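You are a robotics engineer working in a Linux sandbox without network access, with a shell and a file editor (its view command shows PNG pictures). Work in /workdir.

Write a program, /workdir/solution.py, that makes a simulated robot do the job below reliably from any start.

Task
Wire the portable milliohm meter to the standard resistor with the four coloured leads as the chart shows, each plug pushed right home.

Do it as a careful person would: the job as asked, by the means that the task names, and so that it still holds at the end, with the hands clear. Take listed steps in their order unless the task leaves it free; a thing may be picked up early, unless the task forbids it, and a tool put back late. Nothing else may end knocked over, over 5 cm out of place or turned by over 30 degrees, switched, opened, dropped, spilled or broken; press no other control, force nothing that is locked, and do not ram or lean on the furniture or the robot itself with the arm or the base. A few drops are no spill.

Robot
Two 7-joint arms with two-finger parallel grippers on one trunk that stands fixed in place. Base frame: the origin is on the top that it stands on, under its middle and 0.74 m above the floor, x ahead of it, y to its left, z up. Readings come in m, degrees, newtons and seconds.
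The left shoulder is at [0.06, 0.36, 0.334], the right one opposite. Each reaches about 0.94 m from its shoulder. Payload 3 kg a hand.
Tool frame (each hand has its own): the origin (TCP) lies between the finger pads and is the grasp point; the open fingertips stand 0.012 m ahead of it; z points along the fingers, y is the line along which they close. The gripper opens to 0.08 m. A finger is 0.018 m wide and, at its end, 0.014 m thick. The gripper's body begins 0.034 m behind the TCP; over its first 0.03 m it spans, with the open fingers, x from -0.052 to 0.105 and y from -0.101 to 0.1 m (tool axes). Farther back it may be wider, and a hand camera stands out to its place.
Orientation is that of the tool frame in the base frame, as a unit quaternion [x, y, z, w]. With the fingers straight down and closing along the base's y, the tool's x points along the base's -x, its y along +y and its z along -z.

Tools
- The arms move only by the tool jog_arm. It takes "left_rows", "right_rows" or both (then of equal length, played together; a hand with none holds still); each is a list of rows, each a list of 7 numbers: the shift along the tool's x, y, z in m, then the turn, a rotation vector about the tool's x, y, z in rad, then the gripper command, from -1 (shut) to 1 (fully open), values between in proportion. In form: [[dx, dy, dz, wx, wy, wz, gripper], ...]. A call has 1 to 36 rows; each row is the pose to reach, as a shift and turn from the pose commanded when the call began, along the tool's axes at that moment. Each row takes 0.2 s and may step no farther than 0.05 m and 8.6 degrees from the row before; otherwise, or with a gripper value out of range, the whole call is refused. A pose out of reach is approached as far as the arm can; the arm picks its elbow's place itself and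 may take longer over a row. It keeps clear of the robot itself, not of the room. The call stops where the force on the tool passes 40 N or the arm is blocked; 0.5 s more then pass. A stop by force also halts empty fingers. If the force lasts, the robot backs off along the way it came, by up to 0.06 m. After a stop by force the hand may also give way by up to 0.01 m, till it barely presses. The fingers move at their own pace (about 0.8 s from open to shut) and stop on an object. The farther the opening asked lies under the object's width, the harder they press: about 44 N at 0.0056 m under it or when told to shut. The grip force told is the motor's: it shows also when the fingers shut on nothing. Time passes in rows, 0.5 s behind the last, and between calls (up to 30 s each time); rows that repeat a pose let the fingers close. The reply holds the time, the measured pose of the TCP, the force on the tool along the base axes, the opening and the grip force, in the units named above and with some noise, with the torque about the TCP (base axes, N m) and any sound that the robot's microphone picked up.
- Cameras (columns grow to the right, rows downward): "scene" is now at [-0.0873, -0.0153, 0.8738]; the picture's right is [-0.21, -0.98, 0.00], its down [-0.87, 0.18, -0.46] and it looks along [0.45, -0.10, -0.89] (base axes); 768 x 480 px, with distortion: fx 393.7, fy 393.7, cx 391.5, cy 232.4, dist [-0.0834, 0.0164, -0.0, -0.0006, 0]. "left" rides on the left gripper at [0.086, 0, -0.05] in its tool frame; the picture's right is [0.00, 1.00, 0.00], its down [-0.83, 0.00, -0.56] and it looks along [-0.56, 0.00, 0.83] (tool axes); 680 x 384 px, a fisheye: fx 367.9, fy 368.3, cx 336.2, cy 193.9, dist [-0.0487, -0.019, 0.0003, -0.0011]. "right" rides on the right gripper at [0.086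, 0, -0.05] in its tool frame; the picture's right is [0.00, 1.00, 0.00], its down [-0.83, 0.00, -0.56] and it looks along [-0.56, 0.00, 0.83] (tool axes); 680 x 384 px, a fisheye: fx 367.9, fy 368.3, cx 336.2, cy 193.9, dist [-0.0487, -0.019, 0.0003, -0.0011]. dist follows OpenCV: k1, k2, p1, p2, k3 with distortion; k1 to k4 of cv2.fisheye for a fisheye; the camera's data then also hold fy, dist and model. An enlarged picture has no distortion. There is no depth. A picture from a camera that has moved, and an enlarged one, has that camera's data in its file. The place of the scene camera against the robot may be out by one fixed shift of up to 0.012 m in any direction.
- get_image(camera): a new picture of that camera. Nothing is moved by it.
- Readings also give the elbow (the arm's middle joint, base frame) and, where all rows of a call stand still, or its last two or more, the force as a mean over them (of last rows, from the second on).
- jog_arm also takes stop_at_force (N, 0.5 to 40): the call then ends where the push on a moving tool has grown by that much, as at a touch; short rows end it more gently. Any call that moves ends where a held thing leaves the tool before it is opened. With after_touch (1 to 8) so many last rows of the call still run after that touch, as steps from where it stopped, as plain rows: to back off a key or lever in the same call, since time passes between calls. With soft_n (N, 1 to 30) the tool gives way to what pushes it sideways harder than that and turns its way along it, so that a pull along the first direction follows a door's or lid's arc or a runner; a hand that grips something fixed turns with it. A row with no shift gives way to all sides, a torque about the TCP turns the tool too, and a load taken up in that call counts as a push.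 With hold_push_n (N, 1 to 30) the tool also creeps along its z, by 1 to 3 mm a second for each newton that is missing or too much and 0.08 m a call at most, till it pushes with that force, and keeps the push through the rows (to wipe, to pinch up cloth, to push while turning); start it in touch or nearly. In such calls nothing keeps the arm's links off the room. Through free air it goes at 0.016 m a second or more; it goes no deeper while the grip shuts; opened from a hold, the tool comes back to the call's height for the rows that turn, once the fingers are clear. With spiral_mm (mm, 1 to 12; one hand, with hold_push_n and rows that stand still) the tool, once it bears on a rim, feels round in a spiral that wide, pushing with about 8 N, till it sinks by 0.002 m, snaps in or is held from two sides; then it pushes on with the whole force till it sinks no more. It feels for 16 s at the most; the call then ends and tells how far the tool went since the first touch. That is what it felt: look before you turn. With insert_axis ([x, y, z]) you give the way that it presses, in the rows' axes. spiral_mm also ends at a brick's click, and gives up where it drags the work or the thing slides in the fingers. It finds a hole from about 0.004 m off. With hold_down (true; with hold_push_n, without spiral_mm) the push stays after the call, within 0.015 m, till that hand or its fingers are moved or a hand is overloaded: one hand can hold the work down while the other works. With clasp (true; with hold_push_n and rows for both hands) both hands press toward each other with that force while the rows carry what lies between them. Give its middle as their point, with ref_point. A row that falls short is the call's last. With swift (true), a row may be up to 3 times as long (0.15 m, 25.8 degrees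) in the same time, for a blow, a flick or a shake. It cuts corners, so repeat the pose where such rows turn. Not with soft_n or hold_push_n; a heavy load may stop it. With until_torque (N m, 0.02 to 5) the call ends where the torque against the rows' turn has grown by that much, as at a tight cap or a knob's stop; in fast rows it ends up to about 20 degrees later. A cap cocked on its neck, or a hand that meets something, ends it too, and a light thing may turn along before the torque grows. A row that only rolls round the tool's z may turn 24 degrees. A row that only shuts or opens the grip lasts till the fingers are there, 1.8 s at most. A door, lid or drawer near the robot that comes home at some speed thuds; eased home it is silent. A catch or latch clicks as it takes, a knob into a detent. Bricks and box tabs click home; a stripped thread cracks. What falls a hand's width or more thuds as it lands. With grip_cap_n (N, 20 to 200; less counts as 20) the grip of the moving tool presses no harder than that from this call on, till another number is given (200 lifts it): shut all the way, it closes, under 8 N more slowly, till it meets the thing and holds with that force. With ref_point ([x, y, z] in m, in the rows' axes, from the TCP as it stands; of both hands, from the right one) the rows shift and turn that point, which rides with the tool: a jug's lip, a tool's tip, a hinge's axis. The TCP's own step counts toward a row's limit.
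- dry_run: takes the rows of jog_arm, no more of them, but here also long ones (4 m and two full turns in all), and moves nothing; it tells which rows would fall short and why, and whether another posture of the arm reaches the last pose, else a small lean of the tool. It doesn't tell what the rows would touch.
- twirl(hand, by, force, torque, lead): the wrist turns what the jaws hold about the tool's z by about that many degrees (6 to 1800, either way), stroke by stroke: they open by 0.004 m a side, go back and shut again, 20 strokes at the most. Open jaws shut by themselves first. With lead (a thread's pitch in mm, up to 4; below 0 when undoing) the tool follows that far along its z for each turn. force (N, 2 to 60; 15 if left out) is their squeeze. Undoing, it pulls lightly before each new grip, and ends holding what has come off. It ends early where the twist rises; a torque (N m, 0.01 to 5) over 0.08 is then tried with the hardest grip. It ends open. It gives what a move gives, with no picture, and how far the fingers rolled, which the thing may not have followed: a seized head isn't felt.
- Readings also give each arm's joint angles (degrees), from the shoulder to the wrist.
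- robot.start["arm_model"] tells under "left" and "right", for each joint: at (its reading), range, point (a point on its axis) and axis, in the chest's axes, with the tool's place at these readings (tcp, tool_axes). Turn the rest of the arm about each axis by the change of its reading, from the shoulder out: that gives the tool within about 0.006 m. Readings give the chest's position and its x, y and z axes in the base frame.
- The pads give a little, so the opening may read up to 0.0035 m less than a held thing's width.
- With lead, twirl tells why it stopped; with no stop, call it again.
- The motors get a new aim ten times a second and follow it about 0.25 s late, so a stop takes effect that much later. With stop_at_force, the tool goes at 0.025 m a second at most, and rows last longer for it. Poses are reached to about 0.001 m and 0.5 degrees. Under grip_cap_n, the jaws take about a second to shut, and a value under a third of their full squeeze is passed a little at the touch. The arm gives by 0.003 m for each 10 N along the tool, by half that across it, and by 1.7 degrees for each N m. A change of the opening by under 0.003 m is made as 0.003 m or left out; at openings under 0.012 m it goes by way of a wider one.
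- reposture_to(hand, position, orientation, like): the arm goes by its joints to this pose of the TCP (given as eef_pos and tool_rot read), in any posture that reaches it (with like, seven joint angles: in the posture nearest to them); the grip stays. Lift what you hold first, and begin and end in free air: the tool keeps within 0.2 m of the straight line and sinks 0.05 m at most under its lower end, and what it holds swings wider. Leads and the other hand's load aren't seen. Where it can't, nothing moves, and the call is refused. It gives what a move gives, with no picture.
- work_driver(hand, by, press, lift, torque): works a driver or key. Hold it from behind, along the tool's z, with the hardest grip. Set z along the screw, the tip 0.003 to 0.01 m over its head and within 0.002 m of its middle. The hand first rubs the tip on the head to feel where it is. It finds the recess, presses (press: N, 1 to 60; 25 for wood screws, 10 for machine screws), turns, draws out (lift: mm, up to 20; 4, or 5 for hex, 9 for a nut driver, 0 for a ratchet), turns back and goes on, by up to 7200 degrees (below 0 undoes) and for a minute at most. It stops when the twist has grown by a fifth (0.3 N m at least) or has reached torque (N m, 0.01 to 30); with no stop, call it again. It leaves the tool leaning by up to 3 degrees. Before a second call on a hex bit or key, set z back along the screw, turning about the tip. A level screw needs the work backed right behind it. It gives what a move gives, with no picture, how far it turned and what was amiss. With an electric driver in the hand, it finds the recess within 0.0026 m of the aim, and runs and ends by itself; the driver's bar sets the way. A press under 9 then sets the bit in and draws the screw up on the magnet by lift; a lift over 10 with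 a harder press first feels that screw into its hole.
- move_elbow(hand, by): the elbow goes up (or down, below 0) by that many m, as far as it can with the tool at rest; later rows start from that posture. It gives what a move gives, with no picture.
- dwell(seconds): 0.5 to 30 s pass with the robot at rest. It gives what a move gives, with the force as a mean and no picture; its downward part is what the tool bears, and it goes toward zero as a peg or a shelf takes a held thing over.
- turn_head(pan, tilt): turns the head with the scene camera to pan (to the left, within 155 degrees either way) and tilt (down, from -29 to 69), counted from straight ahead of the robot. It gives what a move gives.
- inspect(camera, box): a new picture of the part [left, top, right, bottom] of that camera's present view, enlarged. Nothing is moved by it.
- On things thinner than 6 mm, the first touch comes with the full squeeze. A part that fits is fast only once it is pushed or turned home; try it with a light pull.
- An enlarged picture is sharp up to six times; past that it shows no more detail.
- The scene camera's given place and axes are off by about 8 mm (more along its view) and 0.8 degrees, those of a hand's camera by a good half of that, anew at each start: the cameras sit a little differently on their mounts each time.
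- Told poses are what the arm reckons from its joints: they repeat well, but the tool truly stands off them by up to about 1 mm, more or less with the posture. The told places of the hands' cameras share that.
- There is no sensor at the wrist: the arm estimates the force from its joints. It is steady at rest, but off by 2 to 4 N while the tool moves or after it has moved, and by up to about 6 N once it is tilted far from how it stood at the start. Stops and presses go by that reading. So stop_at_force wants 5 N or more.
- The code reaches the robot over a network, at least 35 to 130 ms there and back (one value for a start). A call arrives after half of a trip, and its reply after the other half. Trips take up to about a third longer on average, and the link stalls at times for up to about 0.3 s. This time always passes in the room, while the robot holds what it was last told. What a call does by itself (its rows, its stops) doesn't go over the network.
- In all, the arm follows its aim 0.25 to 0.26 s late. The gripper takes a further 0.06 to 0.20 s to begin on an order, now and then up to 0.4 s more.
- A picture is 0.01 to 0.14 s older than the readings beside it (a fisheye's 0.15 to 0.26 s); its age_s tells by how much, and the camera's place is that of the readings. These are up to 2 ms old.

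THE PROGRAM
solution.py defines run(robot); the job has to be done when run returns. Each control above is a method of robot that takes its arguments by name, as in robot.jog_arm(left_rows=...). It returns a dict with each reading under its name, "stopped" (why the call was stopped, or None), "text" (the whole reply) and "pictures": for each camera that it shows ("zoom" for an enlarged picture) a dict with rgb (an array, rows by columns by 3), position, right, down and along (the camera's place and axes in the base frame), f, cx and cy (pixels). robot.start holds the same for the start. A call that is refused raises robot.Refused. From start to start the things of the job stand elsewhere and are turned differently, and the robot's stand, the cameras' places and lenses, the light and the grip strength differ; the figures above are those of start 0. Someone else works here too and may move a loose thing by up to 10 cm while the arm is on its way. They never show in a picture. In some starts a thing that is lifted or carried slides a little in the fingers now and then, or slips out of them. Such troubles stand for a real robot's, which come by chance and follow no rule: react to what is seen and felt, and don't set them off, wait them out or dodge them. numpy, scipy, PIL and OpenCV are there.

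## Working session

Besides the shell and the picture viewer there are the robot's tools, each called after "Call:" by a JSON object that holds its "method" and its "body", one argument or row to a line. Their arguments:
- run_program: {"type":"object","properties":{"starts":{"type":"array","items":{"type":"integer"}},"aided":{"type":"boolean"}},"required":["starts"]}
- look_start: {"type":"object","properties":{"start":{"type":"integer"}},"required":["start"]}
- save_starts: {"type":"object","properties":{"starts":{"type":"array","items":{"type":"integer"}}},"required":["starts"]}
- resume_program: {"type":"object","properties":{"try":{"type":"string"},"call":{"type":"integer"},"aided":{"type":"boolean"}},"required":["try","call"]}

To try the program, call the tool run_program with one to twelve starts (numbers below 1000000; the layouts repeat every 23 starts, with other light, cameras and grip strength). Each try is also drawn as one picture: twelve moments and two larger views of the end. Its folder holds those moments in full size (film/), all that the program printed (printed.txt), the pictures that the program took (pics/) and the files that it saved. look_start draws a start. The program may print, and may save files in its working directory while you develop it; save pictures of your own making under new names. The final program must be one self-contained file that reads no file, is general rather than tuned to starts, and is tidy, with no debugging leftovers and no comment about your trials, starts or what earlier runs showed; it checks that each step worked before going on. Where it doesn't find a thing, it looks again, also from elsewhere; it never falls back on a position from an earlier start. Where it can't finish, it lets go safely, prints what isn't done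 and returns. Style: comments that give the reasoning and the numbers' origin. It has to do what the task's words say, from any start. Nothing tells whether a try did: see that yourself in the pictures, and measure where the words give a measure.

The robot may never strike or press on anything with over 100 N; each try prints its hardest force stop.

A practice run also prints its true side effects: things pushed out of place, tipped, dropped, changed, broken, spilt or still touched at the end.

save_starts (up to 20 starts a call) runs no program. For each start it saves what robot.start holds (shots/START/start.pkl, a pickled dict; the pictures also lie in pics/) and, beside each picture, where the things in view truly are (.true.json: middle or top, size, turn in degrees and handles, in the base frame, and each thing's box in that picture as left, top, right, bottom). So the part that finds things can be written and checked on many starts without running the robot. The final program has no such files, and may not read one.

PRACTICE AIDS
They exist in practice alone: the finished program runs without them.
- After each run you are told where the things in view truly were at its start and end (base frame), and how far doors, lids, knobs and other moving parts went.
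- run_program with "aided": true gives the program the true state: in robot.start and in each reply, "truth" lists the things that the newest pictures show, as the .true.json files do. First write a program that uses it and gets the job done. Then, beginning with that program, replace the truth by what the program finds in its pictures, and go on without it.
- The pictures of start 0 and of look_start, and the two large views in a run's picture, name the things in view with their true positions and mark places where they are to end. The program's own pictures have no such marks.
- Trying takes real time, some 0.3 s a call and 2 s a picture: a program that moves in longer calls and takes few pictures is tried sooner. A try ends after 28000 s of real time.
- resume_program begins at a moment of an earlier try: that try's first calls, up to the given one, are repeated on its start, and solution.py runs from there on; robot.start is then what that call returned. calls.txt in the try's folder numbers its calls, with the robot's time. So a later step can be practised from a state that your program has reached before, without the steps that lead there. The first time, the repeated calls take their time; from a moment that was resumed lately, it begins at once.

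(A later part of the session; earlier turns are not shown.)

```bash
cd /workdir; wc -l src/*; cat src/60_job.py
```

```text
  112 src/10_geometry.py
  142 src/20_sockets.py
  269 src/30_plugs.py
  253 src/40_arms.py
   97 src/50_bench.py
   78 src/55_grasps.py
  588 src/60_job.py
 1539 total


# ---------------------------------------------------------------------------- the job

# The hand works from behind a socket, so the resistor's front row (green, yellow) comes first.
ORDER = ("green", "yellow", "black", "red")
IN_FRONT = {"black": ["P2"], "red": ["P1"]}
MOST_SETBACKS = 10
# Where the pin is tried, from the aim: a socket draws it in from about 1 mm off. The aim is least
# sure along x, where the plug may also turn in the fingers.
HOPS = 0.0014 * np.array([(0, 0, 0), (1, 0, 0), (-1, 0, 0), (0, 1, 0), (0, -1, 0), (2, 0, 0), (-2, 0, 0)])
# Dark corners and loops of cord score up to 0.47, plugs in plain view 0.6 and more.
SURE_SCORE = 0.52
# With the TCP this high, a lead (0.49 m of cord and a plug) hangs clear of the bench.
HANGING_HEIGHT = 0.58
# Drawn up between two sockets 0.19 m apart, a cord is taut at 0.34 m.
CORD_REACH = 0.35
# The slack between them stands out to the side by this much; the arms' feet are 0.1 m in radius.
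SLACK_REACH, FOOT_ROOM = 0.14, 0.11
# A plug takes up to about 25 N.
PUSH_FORCE = 30.0
# A plug's height is measured to about 0.3 mm; on a cord it stands 2 mm off home at least.
HOME_GAP = 0.0011
# Turns (degrees) that work a cord out from under a plug, and keep the gripper off the plugs next to it.
TWISTS = (0, 0, 0, 0, 0, 7, 14, 21, 14, 7, 0, -7, -14, -21, -14, -7, 0, 0)
# A standing plug is taken as with this tilt, so that the hand's camera stays above the panel.
REGRIP_TILT = 58.0


class Entangled(Exception):
    """A hand cannot leave without dragging the kit along."""


class Job:
    def __init__(self, robot):
        readings = dict(robot.start)
        self.arms = [Arm(robot, readings, side) for side in ("left", "right")]
        self.troubles = (Setback, robot.Refused)
        self.bench = None
        self.sides = {}
        self.surveys = {}
        self.failed_grasps = []
        self.awkward_places = []
        self.in_hand = None
        self.crossings = {}
        self.not_home = set()
        self.setbacks = dict.fromkeys(ORDER, 0)

    def other(self, arm):
        return self.arms[arm is self.arms[0]]

    def nearest_arm(self, place):
        return self.arms[int(place[1] < self.bench.beside_board(0, 0.0))]

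    def rest(self, arm):
        """Takes an arm out to its own side, where it leaves the other the whole board."""
        pose = np.array([*(arm.base + 0.36 * heading(arm.sign * 65.0)), arm.sign * 65.0, 20.0])
        if not arm.is_at(pose):
            arm.swing(pose)

    # ------------------------------------------------------------------------ the kit

    def prepare(self):
        for arm in self.arms:
            # The hands start as low as the chart's top, and a swing may dip by 5 cm.
            arm.move(shifted(arm.pose(), max(0.35 - arm.pose()[2], 0.0) * UP))
            self.rest(arm)
        found = [self.calibrate(arm) for arm in self.arms]
        self.bench = Bench({name: (found[0][name] + found[1][name]) / 2 for name in PANEL_HALF})

    def find_kit(self, arm):
        """Searches the part of the bench that both arms reach."""
        for x, y in ((0.32, -0.10), (0.28, -0.22), (0.36, 0.05), (0.45, -0.10), (0.30, 0.20)):
            arm.swing(viewpoint([x, y, PANEL_HEIGHT], 0.33, 0.0, CAMERA_DOWN_TILT))
            view = arm.look()
            collars = find_collars(view, (x, y), (0.18, 0.36))
            panels = {name: find_panel(view, collars, name) for name in PANEL_HALF}
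            if all(pose is not None for pose in panels.values()):
                return view, Bench(panels)
        raise Setback("the meter and the resistor were not found")

    def calibrate(self, arm):
        """Finds the error of an arm's camera, and gives the panels' poses as that arm sees them."""
        view, bench = self.find_kit(arm)
        middle = bench.middle()
        views = [view]
        for pose in (viewpoint(middle, 0.24, -90.0 * arm.sign, 10.0),
                     viewpoint(middle, 0.20, -180.0 * arm.sign, 0.0),
                     np.array([*(middle + (0.06, 0.0, 0.13)), -180.0 * arm.sign, -39.0])):
            if arm.reaches(arm.roomy(pose)):
                arm.move(arm.roomy(pose))
                views.append(arm.look())
        bench.travel(arm, shifted(arm.pose(), 0.12 * UP))
        self.rest(arm)
        sightings = []
        for view in views:
            pairs = [(name, view.project(place)) for place, _ in find_collars(view, middle, (0.09, 0.22))
                     for name in SOCKETS if np.linalg.norm(place - bench.socket(name)) < 0.021]
            if pairs:
                sightings.append((view.picture, *zip(*pairs)))
        arm.mount, panels = calibrate(sightings, bench.panels)
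        #@ print("CAL", arm.mount, panels, [len(s[1]) for s in sightings])
        return panels

    def check_kit(self, colour):
        """Looks for a panel that has moved and for plugs that have come out. The camera goes straight
        above each socket of that lead, so that any cord which runs over one shows on its collar."""
        arm = self.nearest_arm(np.mean([self.bench.socket(name) for name in CHART[colour]], 0))
        self.rest(self.other(arm))
        arm.opening = FULL_OPENING
        for name, go in zip(CHART[colour], (arm.swing, arm.move)):
            panel = SOCKETS[name][0]
            go(arm.roomy(pose_with(CAMERA_PLACE, self.bench.socket(name) + 0.32 * UP, 0.0, 48.0)))
            view = arm.look(on_panel(self.bench.panels[panel], (0.0, 0.0)), 0.17)
            #@ before = self.bench.panels[panel]
            self.bench.follow(view, panel)
            #@ bare = self.bench.bare_sockets(view, panel); print("MOVED" if np.any(self.bench.panels[panel] != before) else "OUT" if bare & self.bench.seated else "BARE", sorted(bare), self.bench.panels[panel])
            self.bench.seated -= self.bench.bare_sockets(view, panel)
            self.crossings[name] = covered_spots(view, self.bench.socket(name))
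        self.not_home &= self.bench.seated

    # ------------------------------------------------------------------------ taking up a plug

    def survey(self, sign, x, turn):
        """Three views of the bench to the left of the board (sign 1), to its right, or of the kit (0).
        With the hand turned inward by 90 degrees, the pictures' long side runs along x."""
        middle = np.array([x, self.bench.beside_board(sign, 0.2), 0.0])
        arm = self.arms[int(middle[1] < 0.0)]
        yaw = -turn * arm.sign
        self.rest(self.other(arm))
        arm.opening = FULL_OPENING
        views = []
        for way, offset, tilt in ((0.0, 0.05, 52.0), (90.0, 0.07, 42.0), (-90.0, 0.07, 42.0)):
            pose = arm.roomy(viewpoint(middle + offset * heading(yaw + way), 0.42, yaw, tilt))
            (arm.move if views else arm.swing)(pose)
            views.append(arm.look())
        return views, middle

    def is_loose(self, plug):
        """Tells a loose plug from one in its socket, and from marks on the panels' walls. One that
        lies on a known top is set to that top's height, which is surer than the measured one."""
        lying = self.bench.height(plug.middle) + BODY_HALF_WIDTH
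        if abs(plug.middle[2] - lying) < 0.0105:
            plug.middle[2] = lying
        return plug.middle[2] >= lying and all(np.linalg.norm((plug.middle - self.bench.socket(name))[:2]) > 0.025
                                               for name in self.bench.seated)

    def grasp_options(self, target, loose):
        """The ways to take a plug or a piece of cord, as (cost, target, grasp)."""
        others = [plug for plug in loose if plug is not target]
        to_ends = [plug.middle - target.middle for plug in others if plug.colour == target.colour]
        options = []
        for grasp in all_grasps(self.arms):
            if isinstance(target, Cord):
                if grasp.fits_socket or grasp.off_body:
                    continue
                # A cord is the last resort. It is best taken near its plug, with the whole fingertips.
                cost = 9 + 20 * min(map(np.linalg.norm, to_ends), default=0.2) + grasp.tilt / 10
            else:
                # A doubtful find that does not lie on the bench top is seldom a plug.
                cost = 12 * (target.score < SURE_SCORE and target.middle[2] > BOARD_HEIGHT)
            if grasp.is_open(self.bench, target, 0.003, others):
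                cost += sum(3 + 2 * (grasp.tilt == tried.tilt) for place, tried in self.failed_grasps
                            if np.linalg.norm(place - target.middle) < 0.02)
                cost += 4.5 * (grasp.arm is not self.nearest_arm(target.middle))
                options.append((cost + grasp.cost(target) + 8 * (1 - target.score), target, grasp))
        return options

    def search(self, colour):
        """Searches the bench for a lead's loose end. Gives the ways to take it or its cord, best first."""
        signs = sorted((1, -1, 0), key=lambda sign: sign != self.sides.get(colour))
        options, sure = [], set()
        for (x, turn), sign in itertools.product(((0.31, 0.0), (0.38, 90.0), (0.22, 0.0)), signs):
            if colour in sure and sign != self.sides[colour]:
                continue
            try:
                views, middle = self.survey(sign, x, turn)
            except Setback:
                continue
            loose = [plug for any_colour in CHART for plug in locate_plugs(views, any_colour, middle, (0.28, 0.33))
                     if self.is_loose(plug)]
            self.surveys[sign] = views, loose
            sure = {plug.colour for plug in loose if plug.score > SURE_SCORE}
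            self.sides.update(dict.fromkeys(sure, sign))
            #@ print("SURVEY", sign, x, [(p.colour, p.middle.round(3).tolist(), round(yaw_of(-p.axis)), round(p.score, 2)) for p in loose])
            plugs = [plug for plug in loose if plug.colour == colour][:len(self.bench.free(CHART[colour]))]
            for target in plugs + locate_cords(views, colour, middle, (0.28, 0.33)):
                options += self.grasp_options(target, loose)
            if colour in sure and options:
                break
        return sorted(options, key=lambda option: option[0])

    def approach(self, colour):
        """Brings a hand over a lead's loose end, or failing that over its cord."""
        for _, target, grasp in self.search(colour)[:8]:
            arm, pose = grasp.arm, grasp.pose(target)
            #@ print("OPTION" if grasp.fits_socket else "TOW", type(target).__name__, round(_, 1), target.middle.round(3), arm.side, grasp.turn, grasp.tilt, grasp.off_body)
            self.rest(self.other(arm))
            arm.opening = grasp.opening + 0.006
            self.failed_grasps.append((target.middle, grasp))
            self.bench.travel(arm, pose)
            if arm.reaches(shifted(pose, 0.04 * UP), pose):
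                # Not all that stands on and round the bench is known, so the hand feels its way down.
                if arm.feel(shifted(pose, 0.04 * UP), 15.0, 0.02):
                    raise Setback(f"something stands over the {colour} lead")
                return target, grasp
        raise Setback(f"the {colour} lead could not be reached")

    def look_closely(self, arm, plug):
        view = arm.look(plug.middle, 0.05)
        for near in spot_plugs(view, plug.colour, plug.middle, (0.04, 0.04), plug.middle[2]):
            if np.linalg.norm(near.middle - plug.middle) < 0.015 and near.axis @ plug.axis > 0.9:
                return max((fit_plug(view, guess, UP, 0.005, 12.0) for guess in (near, near.on_edge())),
                           key=lambda fit: fit.score)
        raise Setback(f"the {plug.colour} plug is not where it was seen")

    def take(self, target, grasp):
        arm, pose = grasp.arm, grasp.pose(target)
        arm.opening = grasp.opening
        arm.move(shifted(pose, 0.018 * UP), step=0.01)
        arm.feel(pose, 8.0)
        # Fingers that stand on a cord stop 3 mm short, and still take the plug.
        if arm.pose()[2] > pose[2] + (0.0035 if grasp.fits_socket else 0.007):
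            raise Setback(f"something is in the way at the {target.colour} lead")
        if not grasp.has_caught(target, arm.grip(0.0)):
            arm.grip(GRASP_OPENING)
            raise Setback(f"the fingers did not close on the {target.colour} lead alone")
        self.failed_grasps.pop()
        self.in_hand = target, grasp

    def tow(self, cord, grasp):
        """Draws a plug that no finger gets beside into the open, by its cord. The cord is let fall
        from low down; laid down, it would coil round the fingers."""
        arm = grasp.arm
        self.take(cord, grasp)
        way = (self.bench.kit[0] + 0.08, self.bench.beside_board(self.nearest_arm(cord.middle).sign, 0.2)) - cord.middle[:2]
        # Little slack is sure to be left toward a plug that is in its socket.
        pull = np.append(way * min(1.0, 0.08 / np.linalg.norm(way)), 0.12)
        arm.feel(shifted(arm.pose(), pull), 10.0, 0.02)
        arm.grip(2 * GRASP_OPENING)
        self.in_hand = None
        self.lift(arm)

    def drawback(self, place):
        """How badly a plug would lie there: out of reach, by other plugs or the arm's foot, or off the bare bench."""
        arm = self.nearest_arm(place.middle)
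        views, loose = self.surveys.get(arm.sign, ((), ()))
        patch = level_grid(place.middle, (0.06, 0.04), 0.002, PIN_RADIUS, yaw_of(place.axis))
        bare = max((view.sample(patch, np.maximum(colour_map(view, "blue"), colour_map(view, place.colour))).mean()
                    for view in views), default=0.0)
        shunned = self.awkward_places + [plug.middle for plug in loose if plug.colour != place.colour]
        crowding = sum(ramp(np.linalg.norm(other - place.middle), 0.12, 0.03) for other in shunned)
        crowding += 2 * ramp(np.linalg.norm((arm.base - place.middle)[:2]), 0.24, 0.14)
        # Once it is let go, the cord may turn the plug by up to 40 degrees.
        blocked = sum(not Grasp(arm, turn).is_open(self.bench, place, 0.02) for turn in range(-40, 41, 20))
        return blocked + 3 * crowding + 20 * (1 - bare)

    def parking_places(self, colour, near):
        """Where a plug could lie in the open, best first, within its cord's length (0.49 m) of its socket.
        The slack is to bulge away from the robot: a pin that points away from the shoulder is out of reach."""
        seated = self.bench.seated.intersection(CHART[colour])
        anchor = min((self.bench.socket(name) * (1, 1, 0) for name in seated or CHART[colour]),
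                     key=lambda socket: np.linalg.norm(socket - near))
        places = [Plug(colour, anchor + distance * heading(sign * bearing) + BODY_HALF_WIDTH * UP,
                       level_axes(heading(sign * (bearing + 35.0))))
                  for bearing in (70, 55, 85, 100) for distance in (0.35, 0.31, 0.38) for sign in (1, -1)]
< truncated lines 275-330 >
...)
        self.bench.travel(arm, shifted(over, -0.22 * place.axis - 0.2 * UP), end)

    def carry_second(self, arm, socket, twin, end):
        """Carries a lead's second plug. High behind the first one, the cord comes off the panels and
        cannot wind round the fingers. Coming down in front of the board then leaves the slack there,
        clear of the sockets. Where it would lie against an arm's foot, it is drawn round the back."""
        onward = np.sign(socket[1] - twin[1])
        slack = (socket + twin) / 2 + SLACK_REACH * onward * unit(np.cross(UP, socket - twin))
        if any(np.hypot(*(slack - either.base)[:2]) < FOOT_ROOM for either in self.arms):
            stops = [(twin[0] + 0.17, twin[1] + 0.03 * onward, 0.30),
                     (socket[0] + 0.175, socket[1] + 0.07 * onward, 0.14),
                     (socket[0] + 0.085, socket[1] + 0.09 * onward, 0.16)]
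        else:
            # The hand itself stays 0.17 m inward of the feet, and off the mast.
            front, inward = max(self.bench.kit[0] - SLACK_REACH, 0.15), abs(arm.base[1]) - 0.17
            high, low = np.clip(twin[1] + np.multiply((0.25, 0.7), socket[1] - twin[1]), -inward, inward)
            stops = [(front, high, 0.35), (front, low, TRAVEL_HEIGHT)]
        yaw = arm.easy_yaw(socket, 180.0)
        self.bench.travel(arm, np.array([twin[0] + 0.05, twin[1], 0.39, yaw, -40.0]))
        self.bench.travel(arm, *[np.array([*stop, yaw, -40.0]) for stop in stops], end,
                          height=min(stop[2] for stop in stops))

    def watch_post(self, watcher, target, twin):
        """From where the idle hand sees a plug at target from the side, against the plain bench and
        not in line with its twin."""
        backdrop = self.bench.beside_board(-watcher.sign, 0.24)
        tilt = 90.0 + CAMERA_DOWN_TILT - np.degrees(np.arctan2(target[2], abs(backdrop - target[1])))
        for slant, distance in sorted(itertools.product((0, 10, 20, 30), (0.30, 0.38, 0.46)),
                                      key=lambda pair: pair[0] + 150 * pair[1]):
            pose = viewpoint(target, distance, watcher.sign * (90.0 - slant), tilt)
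            if (watcher.stretch(pose) > 0.27 and not watcher.is_cramped(pose) and self.bench.clearance(pose, 0.02) > 0.03
                    and abs((twin - target) @ tool_axes(pose)[:, 1]) > 0.02):
                break
        return pose

    def take_aim(self, arm, held, name):
        """Measures how the plug now sits in the fingers, and where its socket is. Gives both, or
        None if either is hidden. Each camera is trusted across its line of sight only."""
        arm.settle()
        pose = arm.pose()
        axes = tool_axes(pose)
        watcher = self.other(arm)
        socket = self.bench.socket(name)
        view = arm.look(socket, 0.035)
        own = self.bench.sockets_seen(view, socket, 0.03)
        collar, share = fit_collar(view, socket + own.get(name, 0.0))
        if share > 0.4:
            own[name] = collar - socket
            if not is_bare(view, collar):
                self.crossings[name] = covered_spots(view, collar)
        view = watcher.look(socket + [(0.0, 0.05, 0.0), (0.0, -0.05, 0.0), (0.05, 0.0, 0.0)], 0.025)
        across = self.bench.sockets_seen(view, socket, 0.13)
        guess = turned_in_hand(held, 5.0).out_of(pose[:3], axes)
        view = watcher.look(guess.middle, 0.04)
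        if across:
            # The watcher sees the plug as far off as it sees the nearest socket.
            view.origin -= across[min(across, key=lambda other: np.linalg.norm(self.bench.socket(other) - socket))]
        seen = fit_plug(view, guess, axes[:, 1], 0.008, 25.0)
        #@ s = seen.into(pose[:3], axes); print("SEEN %.0f s%.0f" % (pitch_of(s), seen.score * 100), (s.middle[::2] * 1000).round(1), "own", [(v * 1000).round(1)[:2] for n, v in own.items()], "acr", len(across), "" if pin_shows(view, seen) else "NOPIN")
        if not pin_shows(view, seen) or name not in {**own, **across}:
            return None
        return seen.into(pose[:3], axes), socket + (own.get(name, np.zeros(3)) @ axes[:, 1]) * axes[:, 1]

    def sideways_error(self, arm, held, socket):
        """With the pin just over the socket, the hand's own camera sees both at once. Gives by how
        much the aim has to go to the side, or nothing if either is hidden."""
        view = arm.look(socket + 0.016 * UP, 0.028)
        pose = arm.pose()
        side = tool_axes(pose)[:, 1]
        plug = held.out_of(pose[:3], tool_axes(pose))
        collar, seen = fit_collar(view, socket)
        pin = fit_plug(view, plug, np.cross(plug.axis, side), 0.003, 5.0)
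        #@ print("SIDE %.1f %.1f" % ((collar - socket) @ side * 1000, (pin.tip - plug.tip) @ side * 1000), round(seen, 2), pin_shows(view, pin))
        return (seen > 0.4 and pin_shows(view, pin)) * (collar - socket - pin.tip + plug.tip) @ side * side

    def plough(self, arm, home, spots):
        """Pushes a cord that runs over the socket aside with the plug, its pin 2 mm clear of the panel.
        Coming straight down, the plug would pinch that cord."""
        way = np.cross(UP, np.linalg.svd(spots - spots.mean(0))[2][0])
        way *= np.copysign(1.0, way @ spots.mean(0))
        low = shifted(home, (PIN_LENGTH + 0.002) * UP)
        start, end = ([low, *itertools.takewhile(lambda pose: self.bench.clearance(pose, 0.002) > 0.0,
                                                 np.linspace(low, shifted(low, reach * way), 10))][-1]
                      for reach in (-0.018, 0.045))
        #@ print("PLOUGH", len(spots), (spots.mean(0) * 1000).round(1), ((start - low)[:2] * 1000).round(), ((end - low)[:2] * 1000).round())
        arm.move(shifted(start, 0.05 * UP))
        if not arm.feel(start, 6.0):
            arm.feel(end, 6.0)
        arm.move(shifted(arm.pose(), 0.003 * UP), shifted(home, 0.021 * UP), step=0.008)

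    def enter(self, arm, held, name, shown):
        """Sets the pin into the socket's mouth. Gives the hand's pose with the plug right home."""
        yaw = arm.easy_yaw(shown[:3], self.bench.panels[SOCKETS[name][0]][2] + 180.0)
        for hop in HOPS:
            arm.move(shown)
            aim = self.take_aim(arm, held, name)
            if aim is None:
                # A turn to and fro swings the cord out of the line of sight.
                self.bench.travel(arm, shown + (-0.03, 0.0, 0.12, -30.0 * arm.sign, 0.0), shown)
                arm.move(shifted(shown, (0.0, 0.015, 0.0)))
                aim = self.take_aim(arm, held, name)
            if aim is None:
                raise Setback(f"the {held.colour} plug or socket {name} cannot be seen")
            held, socket = aim
            # Past 51 degrees the hand's camera would meet the panel; a socket rights a plug by 6 more.
            if not 22.0 < pitch_of(held) < 57.0:
                raise Setback(f"the {held.colour} plug has turned too far in the fingers")
            home = pose_with(held.tip, socket + hop - (PIN_LENGTH + 0.0004) * UP, yaw, -min(pitch_of(held), 51.0))
            if len(self.crossings[name]):
                self.plough(arm, home, self.crossings[name])
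            else:
                arm.move(shifted(home, 0.05 * UP), shifted(home, 0.021 * UP), step=0.012)
            home = shifted(home, self.sideways_error(arm, held, socket))
            arm.move(shifted(home, 0.019 * UP))
            arm.heard_snap = False
            # On the rim the pin stops 16 mm short of home, in the mouth 10 mm.
            arm.feel(shifted(home, 0.009 * UP), 6.0, 0.0015)
            #@ print("LEFT", ((arm.pose() - home)[:3] * 1000).round(1))
            if arm.pose()[2] < home[2] + 0.013:
                return home
        raise Setback(f"the {held.colour} plug did not find socket {name}")

    def press(self, arm, name, twist=False):
        """Pushes straight down until the plug snaps in or sinks no more, then takes most of the load off."""
        pose, socket = arm.pose(), self.bench.socket(name)
        downward = (-UP @ tool_axes(pose)).tolist()
        if twist:
            pivot = (socket - pose[:3]) @ tool_axes(pose)
            arm.jog(arm.rows([pose_with(pivot, socket, pose[3] + turn, pose[4]) for turn in TWISTS]),
                    hold_push_n=0.7 * PUSH_FORCE, insert_axis=downward)
        for _ in range(4):
            before = arm.pose()[2]
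            arm.jog(np.zeros((6, 6)), hold_push_n=PUSH_FORCE, insert_axis=downward)
            if arm.heard_snap or before - arm.pose()[2] < 0.0004:
                break
        # Leaning as it does, the arm gives by about 0.2 mm for each newton.
        arm.jog(arm.rows([shifted(arm.pose(), 0.00021 * max(arm.reading("contact_force")[2] - 3.0, 0.0) * UP)]))

    def push_home(self, arm, colour, name, home):
        """Presses a plug whose pin is in the socket's mouth, until it is seen to be right home."""
        if not arm.feel(shifted(home, -0.005 * UP), 9.0, 0.002) and not arm.heard_snap:
            raise Setback(f"the {colour} plug gave way in the fingers at socket {name}")
        socket = self.bench.socket(name)
        grasp = Grasp(arm, 0.0, REGRIP_TILT)
        hold = pose_with(grasp.holding(colour).tip, socket - PIN_LENGTH * UP, home[3], REGRIP_TILT - 90.0)
        for attempt in range(5):
            self.press(arm, name, twist=attempt + arm.heard_snap > 1)
            self.bench.seated.add(name)
            self.not_home.add(name)
            self.let_go(arm)
            arm.move(drawn_back(hold, 0.04))
            gap = gap_under(arm.look(socket + 0.024 * UP, 0.032), colour, socket)
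            #@ print("GAP", gap and round(gap * 1000, 1), "snap" * arm.heard_snap)
            if gap is None and not arm.heard_snap:
                self.bench.seated.remove(name)
                raise Setback(f"the {colour} plug did not stay in socket {name}")
            if gap is None or gap < (HOME_GAP if arm.heard_snap else HOME_GAP / 3):
                self.not_home.remove(name)
                return
            # Let go, the plug has righted itself in the socket; a new grip then pushes it straight.
            arm.feel(shifted(hold, min(gap, 0.005) * UP), 10.0)
            if arm.grip(0.0) < NARROWEST_FLAT:
                raise Setback(f"the {colour} plug could not be taken again in socket {name}")
            self.in_hand = Plug(colour, socket, level_axes(-UP)), grasp
        # A plug that has not latched comes out freely. Pulling harder than this would lift the panel.
        if not arm.feel(shifted(arm.pose(), PIN_LENGTH * UP), 9.0, 0.001):
            self.bench.seated.remove(name)
            raise Setback(f"the {colour} plug does not go home in socket {name}")
        self.press(arm, name, twist=True)
        self.let_go(arm)

    def withdraw(self, arm):
        """Lifts the hand higher than a cord between two sockets reaches. One that has caught on it
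        would drag the panels along, so the hand feels for that, and tips it off."""
        start = arm.pose()
        for turn in (0.0, 45.0, -45.0, 90.0, -90.0):
            if not arm.feel(shifted(arm.pose(), (CORD_REACH - arm.pose()[2]) * UP), 8.0, 0.02):
                return
            #@ print("SNAG")
            arm.opening = FULL_OPENING
            arm.move(np.array([*start[:2], TRAVEL_HEIGHT - 0.04, start[3] + turn, 0.0]))
        raise Entangled(f"a cord has caught on the {arm.side} hand")

    def connect(self, colour):
        """Puts one more plug of that lead into its socket."""
        self.check_kit(colour)
        arm, held = self.pick(colour)
        name, twin = sorted(CHART[colour], key=lambda name: (
            name in self.bench.seated, abs(self.bench.socket(name)[1] - arm.pose()[1])))
        watcher = self.other(arm)
        stage = self.bench.socket(name) + 0.085 * UP
        #@ print("=====", colour, name, arm.side)
        post = self.watch_post(watcher, stage, self.bench.socket(twin))
        shown = pose_with(held.middle, stage, arm.easy_yaw(stage, post[3] + 90.0 * watcher.sign), -pitch_of(held))
        if twin in self.bench.seated:
            self.carry_second(arm, self.bench.socket(name), self.bench.socket(twin), shown)
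        else:
            self.carry_first(arm, colour, shown)
        arm.move(shown)
        watcher.opening = FULL_OPENING
        watcher.swing(post)
        self.push_home(arm, colour, name, self.enter(arm, held, name, shown))
        self.withdraw(arm)

    # ------------------------------------------------------------------------ seeing it through

    def attempt(self, step, *arguments):
        """Runs a step and tells whether it worked."""
        try:
            step(*arguments)
        except self.troubles as trouble:
            print(f"Setback: {trouble}")
            return False
        return True

    def lift(self, arm):
        arm.move(shifted(arm.pose(), 0.025 * UP), step=0.005)
        self.bench.travel(arm, shifted(arm.pose(), max(0.28 - arm.pose()[2], 0.0) * UP))

    def clear_hands(self):
        """After a setback: lifts both hands, and lays down what one of them still holds."""
        for arm in self.arms:
            if arm.reading("width") < THINNEST_CORD:
                arm.opening = GRASP_OPENING
            self.attempt(self.lift, arm)
        if self.in_hand:
            arm = self.in_hand[1].arm
            if arm.opening == 0.0 and not self.attempt(self.lay_down):
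                self.attempt(self.let_go, arm)
            self.in_hand = None

    def unfinished(self):
        return [colour for colour in ORDER if self.bench is None or self.bench.free(CHART[colour])]

    def wire(self):
        in_a_row = dict.fromkeys(ORDER, 0)
        while True:
            colours = [colour for colour in self.unfinished() if self.setbacks[colour] < MOST_SETBACKS]
            if not colours:
                return
            # A lead that gives trouble thrice waits for the next, which may be what lies in its way.
            colour = min(colours, key=lambda colour: (len(self.bench.free(IN_FRONT.get(colour, ()))),
                                                      in_a_row[colour] // 3))
            if self.attempt(self.connect, colour):
                in_a_row = dict.fromkeys(ORDER, 0)
            else:
                in_a_row[colour] += 1
                self.setbacks[colour] += 1
                self.clear_hands()
            if not self.unfinished():
                self.attempt(self.check_kit, colour)


def run(robot):
    job = Job(robot)
    try:
        if job.attempt(job.prepare) or job.attempt(job.prepare):
            job.wire()
        for arm in job.arms:
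            job.attempt(job.rest, arm)
    except Entangled as trouble:
        print(f"Not done: {trouble}.")
    for colour in job.unfinished():
        print("Not done: the {} lead does not join {} and {}.".format(colour, *CHART[colour]))
    for name in sorted(job.not_home):
        print(f"Not done: the plug in socket {name} was not seen to be right home.")
```

```bash
cd /workdir; sed -n 272,332p src/60_job.py
```

```text
        straight = Grasp(arm, grasp.turn - grasp.skew, grasp.tilt, grasp.off_body)
        self.rest(self.other(arm))
        for place in self.parking_places(target.colour, target.middle):
            pose = shifted(straight.pose(place), 0.003 * UP)
            if straight.is_open(self.bench, place, 0.01):
                self.bench.travel(arm, pose)
                if arm.reaches(pose):
                    if not arm.feel(shifted(pose, 0.02 * UP), 15.0, 0.02):
                        arm.feel(pose, 6.0)
                    break
        self.let_go(arm)
        self.lift(arm)

    def let_go(self, arm):
        """Opens the fingers and draws them back along their length."""
        self.in_hand = None
        arm.grip(0.022)
        arm.move(drawn_back(arm.pose(), 0.04))

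    def pick(self, colour):
        """Takes a plug so that it fits a socket; one that lies badly for that is moved first.
        Gives the arm, and the plug in its tool frame."""
        for _ in range(4):
            target, grasp = self.approach(colour)
            arm = grasp.arm
            if isinstance(target, Cord):
                self.tow(target, grasp)
                continue
            self.take(self.look_closely(arm, target), grasp)
            if grasp.fits_socket:
                held = grasp.holding(colour)
                return arm, held.on_edge() if arm.reading("width") > WIDEST_FLAT else held
            self.awkward_places.append(target.middle)
            self.lay_down()
        raise Setback(f"the {colour} plug does not come to lie where it can be taken")

    # ------------------------------------------------------------------------ plugging in

    def carry_first(self, arm, colour, end):
        """Carries a lead's first plug. The lead is lifted right off the bench, where it comes free of
        the others and untwists; its second plug is then set down in the open."""
        start = arm.pose()
        place = self.parking_places(colour, start[:3])[0]
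        # The cord arches out of the plug, and hangs 8 cm from the TCP.
        over = np.array([*(place.tip - 0.08 * heading(end[3]))[:2], HANGING_HEIGHT, end[3], 0.0])
        self.bench.travel(arm, shifted(start, TRAVEL_HEIGHT * UP),
                          np.array([*(start + over)[:2] / 2, HANGING_HEIGHT, 0.7 * start[3] + 0.3 * end[3], 10.0]))
        self.bench.travel(arm, over)
        # Touching down stops the plug's swing; the cord is then paid out the way it is to lie.
        arm.move(shifted(over, -0.11 * UP), step=0.02)
        #@ self.arms[0].robot.get_image(camera="scene"); print("HANG", place.middle, round(yaw_of(-place.axis)), over, round(self.drawback(place), 1))
        self.bench.travel(arm, shifted(over, -0.22 * place.axis - 0.2 * UP), end)

    def carry_second(self, arm, socket, twin, end):
        """Carries a lead's second plug. High behind the first one, the cord comes off the panels and
        cannot wind round the fingers. Coming down in front of the board then leaves the slack there,
        clear of the sockets. Where it would lie against an arm's foot, it is drawn round the back."""
        onward = np.sign(socket[1] - twin[1])
        slack = (socket + twin) / 2 + SLACK_REACH * onward * unit(np.cross(UP, socket - twin))
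        if any(np.hypot(*(slack - either.base)[:2]) < FOOT_ROOM for either in self.arms):
            stops = [(twin[0] + 0.17, twin[1] + 0.03 * onward, 0.30),
```

```bash
cd /workdir; cat /tmp/exp3.py; grep -v '^SURVEY' runs/036_start136/printed.txt | cut -c1-200 | tail -70
```

```text
ORDER = ("green", "yellow", "black")
old_second = Job.carry_second
ROUND = []
def carry_second(self, arm, socket, twin, end):
    old_second(self, arm, socket, twin, end)
    if NOW[0] != 'black': return
    k = self.bench.kit; yaw = end[3]
    def show(tag):
        arm.move(end); arm.move(shifted(end, -0.04*UP), step=0.012)
        arm.settle()
        enlarge(arm.robot, 'scene', View(arm.robot.start['pictures']['scene']), np.array([0.2, -0.22, 0.08]), 0.2)
        for t in SPY.truth or []:
            if t['name'].startswith('black test'):
                print('DRAPE', len(ROUND), tag, (1000*(np.array(t['centre'])-[k[0],k[1],0])).round().astype(int).tolist(), (1000*(np.array(t['corners'])-[k[0],k[1],0])).round().astype(int).tolist(), [(int(p['centre'][1]<-0.3), int(p['yaw'])) for p in SPY.truth if p['name'].startswith('black ban')])
        arm.move(end)
    show(0)
    self.bench.travel(arm, np.array([socket[0]-0.06, socket[1]+0.13, 0.18, yaw, -40.0]), end, height=0.18)
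    show(1)
    ROUND.append(0)
    if len(ROUND) < 3: raise Setback('again')
Job.carry_second = carry_second
#1483 survey/dwel t=1996.2 w=2599 None
#1484 survey/get_ t=1996.2 w=2600 x1484_right_survey
      T 
#1485 survey/jog_ t=1998.4 w=2601 r 4  [0.4489, -0.101, 0.3221] F [2.4, 0.3, 1.5] w 0.0799 q [43, 4, 3, 115, -28, 93, -37] 
#1486 survey/dwel t=1999.4 w=2602 None
#1487 survey/get_ t=1999.4 w=2603 x1487_right_survey
      T 
#1488 survey/jog_ t=2002.0 w=2606 r 2  [0.4093, -0.1412, 0.3207] F [2.6, 1.3, 0.9] w 0.0799 q [43, -5, 3, 127, -28, 90, -36] 
#1489 survey/repo t=2004.9 w=2609 r 0  [0.3464, -0.5775, 0.301] F [0.4, 2.1, -0.9] w 0.0799 q [5, 0, -30, 126, -20, 103, -21] 
#1490 survey/jog_ t=2005.9 w=2609 r 2  [0.4135, -0.6098, 0.3004] F [0.0, 2.2, -0.4] w 0.0799 q [3, 13, -30, 111, -16, 104, -26] 
#1491 survey/dwel t=2006.9 w=2610 None
#1492 survey/get_ t=2006.9 w=2611 x1492_right_survey
      T 
#1493 survey/jog_ t=2008.9 w=2613 r 3  [0.3112, -0.54, 0.3217] F [0.1, 1.5, 0.1] w 0.0799 q [5, -18, -27, 137, -20, 100, -14] 
#1494 survey/dwel t=2009.9 w=2613 None
#1495 survey/get_ t=2009.9 w=2614 x1495_right_survey
      T 
#1496 survey/jog_ t=2012.1 w=2616 r 4  [0.3078, -0.6793, 0.3208] F [0.0, 1.6, -0.6] w 0.0799 q [-2, -5, -37, 126, -27, 94, -30] 
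#1497 survey/dwel t=2013.2 w=2616 None
#1498 survey/get_ t=2013.2 w=2617 x1498_right_survey
      T 
#1499 rest/repo t=2016.3 w=2620 r 0  [0.2123, -0.6859, 0.3342] F [-0.1, 2.1, -0.8] w 0.0799 q [-63, -20, -2, 137, 0, 83, 0] 
#1500 survey/repo t=2019.2 w=2623 l 0  [0.382, 0.2374, 0.301] F [1.3, 4.3, 2.0] w 0.0799 q [9, 0, 5, 125, 11, 106, 12] 
#1501 survey/jog_ t=2020.0 w=2623 l 1  [0.4127, 0.2307, 0.3014] F [0.5, 3.2, 2.4] w 0.0799 q [9, 5, 5, 119, 11, 107, 12] 
#1502 survey/dwel t=2021.0 w=2624 None
#1503 survey/get_ t=2021.0 w=2625 x1503_left_survey
      T 
#1504 survey/jog_ t=2022.4 w=2626 l 3  [0.3092, 0.3002, 0.3206] F [1.4, 2.1, 1.0] w 0.0799 q [11, -23, -2, 143, 6, 101, 8] 
#1505 survey/dwel t=2023.5 w=2627 None
#1506 survey/get_ t=2023.5 w=2627 x1506_left_survey
      T 
#1507 survey/jog_ t=2025.0 w=2629 l 4  [0.308, 0.1599, 0.3214] F [1.6, 3.6, 1.0] w 0.0799 q [19, -16, 8, 137, 19, 97, 21] 
#1508 survey/dwel t=2026.0 w=2629 None
#1509 survey/get_ t=2026.0 w=2630 x1509_left_survey
      T 
#1510 rest/repo t=2028.7 w=2633 l 0  [0.4007, 0.4763, 0.3338] F [-0.3, -0.1, -0.5] w 0.0799 q [-20, -34, 2, 151, 1, 63, 13] 
#1511 rest/repo t=2030.8 w=2634 l 0  [0.2118, 0.6864, 0.3339] F [0.7, 1.0, 0.3] w 0.0799 q [-63, -20, -2, 137, 0, 83, 0] 
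#1512 survey/repo t=2034.5 w=2637 r 0  [0.3721, -0.204, 0.3006] F [0.6, 1.2, -0.7] w 0.0799 q [9, 0, 9, 125, 14, 105, 15] 
#1513 survey/jog_ t=2035.4 w=2638 r 1  [0.4126, -0.1895, 0.3015] F [-1.0, 1.9, -1.4] w 0.0799 q [9, 7, 9, 116, 14, 106, 16] 
#1514 survey/dwel t=2036.5 w=2639 None
#1515 survey/get_ t=2036.5 w=2640 x1515_right_survey
      T 
#1516 survey/jog_ t=2037.7 w=2641 r 3  [0.3091, -0.1193, 0.3213] F [0.7, 1.0, -0.5] w 0.0799 q [15, -12, 15, 133, 22, 96, 24] 
#1517 survey/dwel t=2038.7 w=2642 None
#1518 survey/get_ t=2038.7 w=2642 x1518_right_survey
      T 
#1519 survey/jog_ t=2040.1 w=2644 r 4  [0.3083, -0.26, 0.3212] F [0.8, 1.9, -0.2] w 0.0799 q [8, -22, 6, 142, 11, 100, 11] 
#1520 survey/dwel t=2041.2 w=2644 None
#1521 survey/get_ t=2041.2 w=2645 x1521_right_survey
      T 
TOW Plug 30.8 [ 0.306 -0.069  0.074] left 180.0 43.0 0.0
#1522 rest/repo t=2044.7 w=2649 r 0  [0.2116, -0.6869, 0.3339] F [-0.9, 2.2, -0.4] w 0.0799 q [-63, -20, -2, 137, 0, 83, 0] 
#1523 approach/jog_ t=2049.8 w=2652 l 22  [0.3951, 0.2738, 0.2099] F [-0.3, -0.8, 1.9] w 0.0302 q [-6, -22, 35, 160, -25, 49, -59] 
#1524 approach/jog_ t=2054.7 w=2656 l 21  [0.3063, -0.0681, 0.2112] F [1.9, 0.8, -0.6] w 0.0302 q [-22, 30, 72, 128, -165, -12, -64] 
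#1525 approach/dry_ t=2054.7 w=2656 every row is in reach
#1526 approach/jog_ t=2058.8 w=2660 l 5 {'stop_at_force': 15.0} [0.3069, -0.0692, 0.1237] F [2.1, 1.1, -0.1] w 0.0302 q [-17, 45, 60, 131, -152, 0, -92] 
#1527 look_closely/dwel t=2059.8 w=2660 None
#1528 look_closely/insp t=2059.8 w=2661 x1528_left_look_closely
      T 
Setback: the black plug is not where it was seen
#1529 lift/jog_ t=2061.5 w=2663 l 5  [0.3067, -0.0683, 0.1488] F [1.7, 0.8, -2.4] w 0.0302 q [-20, 42, 62, 133, -143, -2, -99] 
#1530 lift/jog_ t=2063.0 w=2664 l 4  [0.3072, -0.0685, 0.2796] F [1.7, 0.8, -0.5] w 0.0302 q [-29, 15, 73, 130, -132, -23, -92] 
#1531 lift/jog_ t=2064.7 w=2665 r 6  [0.212, -0.6863, 0.3592] F [-0.8, 0.7, -0.8] w 0.0799 q [-62, -21, -2, 134, -1, 87, 1] 
#1532 lift/jog_ t=2065.7 w=2666 r 2  [0.2121, -0.6864, 0.3591] F [-0.8, 0.7, -0.8] w 0.0799 q [-62, -21, -2, 134, -1, 87, 1] 
#1533 rest/repo t=2069.5 w=2669 l 0  [0.4164, 0.4098, 0.3341] F [0.9, 0.2, 0.9] w 0.0302 q [-7, -34, -1, 151, 0, 63, -110] 
#1534 rest/repo t=2072.9 w=2671 l 0  [0.2114, 0.6864, 0.334] F [2.4, 0.7, -0.7] w 0.0302 q [-62, -20, -3, 137, -1, 83, 1] 
#1535 rest/repo t=2073.7 w=2672 r 0  [0.2123, -0.6868, 0.3337] F [-1.3, 1.3, 0.2] w 0.0799 q [-62, -20, -3, 137, -1, 83, 1] 
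Not done: the black lead does not join I- and C2.
WALL 2672 SIM 2073.7
                                                                                                                                                                                                        
```

```bash
cd /workdir; grep -n -E '^(OPTION|TOW|HANG|=====|Setback|GAP|PLOUGH|SNAG|DRAPE|Not done|SURVEY)' runs/036_start136/printed.txt | cut -c1-260 | head -60
```

```text
73:SURVEY 1 0.31 [('red', [0.21, 0.203, 0.006], 30, 0.99), ('red', [0.189, 0.238, 0.006], 30, 0.97), ('yellow', [0.104, 0.2, 0.006], -10, 0.83), ('yellow', [0.111, 0.239, 0.006], -10, 0.81)]
89:SURVEY -1 0.31 [('green', [0.074, -0.625, 0.006], 20, 0.83), ('green', [0.089, -0.663, 0.006], 20, 0.81), ('black', [0.202, -0.59, 0.006], -20, 0.81), ('black', [0.211, -0.549, 0.006], -10, 0.79)]
90:OPTION Plug 1.5 [ 0.089 -0.663  0.006] right 0.0 50.0 0.0
100:===== green P2 right
107:HANG [ 0.1723 -0.7242  0.006 ] 45 [  0.2291  -0.7601   0.58   170.       0.    ] 1.0
140:GAP 0.1 snap
168:SURVEY -1 0.31 [('green', [0.18, -0.611, 0.006], 90, 0.79)]
169:TOW Plug 6.2 [ 0.18  -0.611  0.006] right 180.0 25.0 0.0
200:SURVEY -1 0.31 [('green', [0.268, -0.682, 0.006], 80, 0.86)]
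201:OPTION Plug 1.1 [ 0.268 -0.682  0.006] right 0.0 50.0 0.0
211:===== green U- right
245:GAP 0.2 snap
275:SURVEY 1 0.31 [('red', [0.21, 0.203, 0.006], 30, 0.99), ('red', [0.188, 0.238, 0.006], 30, 0.96), ('yellow', [0.112, 0.239, 0.006], -10, 0.83), ('yellow', [0.104, 0.2, 0.006], -10, 0.81)]
276:OPTION Plug 2.1 [0.104 0.2   0.006] left 0.0 50.0 0.0
286:===== yellow U+ left
293:HANG [0.3511 0.2519 0.006 ] -75 [   0.4183    0.3092    0.58   -160.        0.    ] 2.6
325:GAP -0.4 snap
355:SURVEY 1 0.31 [('red', [0.178, 0.259, 0.006], 20, 0.96), ('red', [0.189, 0.212, 0.006], 20, 0.94), ('yellow', [0.373, 0.167, 0.006], -130, 0.89)]
356:OPTION Plug 2.0 [0.373 0.167 0.006] left -12.0 50.0 0.0
366:===== yellow P1 left
433:GAP -0.1 snap
462:SURVEY -1 0.31 []
478:SURVEY 1 0.31 [('red', [0.178, 0.259, 0.006], 20, 0.97), ('red', [0.19, 0.212, 0.006], 20, 0.96)]
494:SURVEY 0 0.31 []
507:SURVEY -1 0.38 []
523:SURVEY 1 0.38 [('red', [0.189, 0.212, 0.006], 20, 0.98), ('red', [0.176, 0.259, 0.006], 20, 0.94)]
540:SURVEY 0 0.38 [('black', [0.512, -0.324, 0.039], 80, 0.43), ('black', [0.306, -0.085, 0.074], 90, 0.3)]
555:SURVEY -1 0.22 []
570:SURVEY 1 0.22 [('red', [0.178, 0.259, 0.006], 20, 0.96), ('red', [0.19, 0.212, 0.006], 20, 0.95)]
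586:SURVEY 0 0.22 [('black', [0.332, -0.362, 0.074], 90, 0.38)]
587:OPTION Plug 17.1 [ 0.332 -0.362  0.074] right 0.0 50.0 0.0
598:Setback: the fingers did not close on the black lead alone
627:SURVEY -1 0.31 []
643:SURVEY 1 0.31 [('red', [0.178, 0.259, 0.006], 20, 0.97), ('red', [0.19, 0.212, 0.006], 20, 0.95)]
659:SURVEY 0 0.31 []
672:SURVEY -1 0.38 []
688:SURVEY 1 0.38 [('red', [0.19, 0.213, 0.006], 20, 0.97), ('red', [0.177, 0.259, 0.006], 20, 0.96)]
705:SURVEY 0 0.38 [('black', [0.513, -0.328, 0.04], 80, 0.51), ('black', [0.306, -0.07, 0.074], -90, 0.33)]
720:SURVEY -1 0.22 []
735:SURVEY 1 0.22 [('red', [0.178, 0.258, 0.006], 20, 0.96), ('red', [0.19, 0.212, 0.006], 20, 0.95)]
751:SURVEY 0 0.22 [('black', [0.331, -0.367, 0.074], 80, 0.42)]
752:TOW Plug 20.8 [ 0.306 -0.07   0.074] left 0.0 0.0 0.0
761:Setback: the black plug is not where it was seen
792:SURVEY -1 0.31 []
808:SURVEY 1 0.31 [('red', [0.188, 0.212, 0.006], 20, 0.96), ('red', [0.178, 0.259, 0.006], 20, 0.94)]
824:SURVEY 0 0.31 []
837:SURVEY -1 0.38 []
853:SURVEY 1 0.38 [('red', [0.176, 0.26, 0.006], 20, 0.98), ('red', [0.189, 0.213, 0.006], 20, 0.96)]
870:SURVEY 0 0.38 [('black', [0.515, -0.329, 0.043], 80, 0.48)]
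885:SURVEY -1 0.22 []
900:SURVEY 1 0.22 [('red', [0.19, 0.212, 0.006], 20, 0.95), ('red', [0.178, 0.259, 0.006], 20, 0.95)]
916:SURVEY 0 0.22 []
917:TOW Cord 21.7 [ 0.52  -0.445  0.006] right 180.0 0.0 0.0
925:Setback: the fingers did not close on the black lead alone
954:SURVEY -1 0.31 []
970:SURVEY 1 0.31 [('red', [0.19, 0.212, 0.006], 20, 0.94), ('red', [0.178, 0.259, 0.006], 20, 0.94)]
986:SURVEY 0 0.31 []
999:SURVEY -1 0.38 []
1015:SURVEY 1 0.38 [('red', [0.188, 0.213, 0.006], 20, 0.99), ('red', [0.176, 0.259, 0.006], 20, 0.96)]
1032:SURVEY 0 0.38 [('black', [0.514, -0.328, 0.041], 80, 0.49)]
```

```bash
cd /workdir; sed -n 262,274p src/60_job.py; cat dev/from.sh; cat dev/sum.sh; ls runs/036_start136 | head; ls runs/036_start136/film
```

```text
        anchor = min((self.bench.socket(name) * (1, 1, 0) for name in seated or CHART[colour]),
                     key=lambda socket: np.linalg.norm(socket - near))
        places = [Plug(colour, anchor + distance * heading(sign * bearing) + BODY_HALF_WIDTH * UP,
                       level_axes(heading(sign * (bearing + 35.0))))
                  for bearing in (70, 55, 85, 100) for distance in (0.35, 0.31, 0.38) for sign in (1, -1)]
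        return sorted(places, key=lambda place: self.drawback(place) + 5 * np.linalg.norm(place.middle - near))

    def lay_down(self):
        target, grasp = self.in_hand
        arm = grasp.arm
        straight = Grasp(arm, grasp.turn - grasp.skew, grasp.tilt, grasp.off_body)
        self.rest(self.other(arm))
        for place in self.parking_places(target.colour, target.middle):
#!/bin/bash
# usage: from.sh RUN_DIR_SUFFIX pattern nlines [all]
cd /workdir
if [ -z "$4" ]; then F='^#'; else F='^#.*\(survey\|rest/\|check_kit\)'; fi
awk -v p="$2" '$0~p{f=1} f' runs/$1/printed.txt | grep -v "$F" | uniq | cut -c1-${5:-230} | head -$3
#!/bin/bash
# usage: sum.sh NNN  -> one line per plug
cd /workdir
for d in runs/$1_start*; do echo "--- $d"; grep "=====\|^SEEN\|^LEFT\|^Setb\|^GAP\|^SIDE\|^REFUSED\|^Traceback\|Error\|^Not done\|^WALL\|^TOW\|^PLOUGH\|^SNAG\|leant\|^MOVED\|^OUT" $d/printed.txt | sed -E 's/array//g; s/ +/ /g; s/[()]//g; s/\x27//g; s/\[ /[/g; s/ \]/]/g' | uniq | tr '\n' ';' | sed 's/=====/\n/g' | cut -c1-${2:-420}; echo; done
calls.txt
film
film.png
pics
printed.txt
solution.py
x011_left_find_kit.pkl
x011_left_find_kit.png
x015_left_calibrate.pkl
x015_left_calibrate.png
00_0s.png
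01_49s.png
02_98s.png
03_202s.png
04_319s.png
05_492s.png
06_678s.png
07_838s.png
08_1032s.png
09_1411s.png
10_1739s.png
11_2074s.png
```

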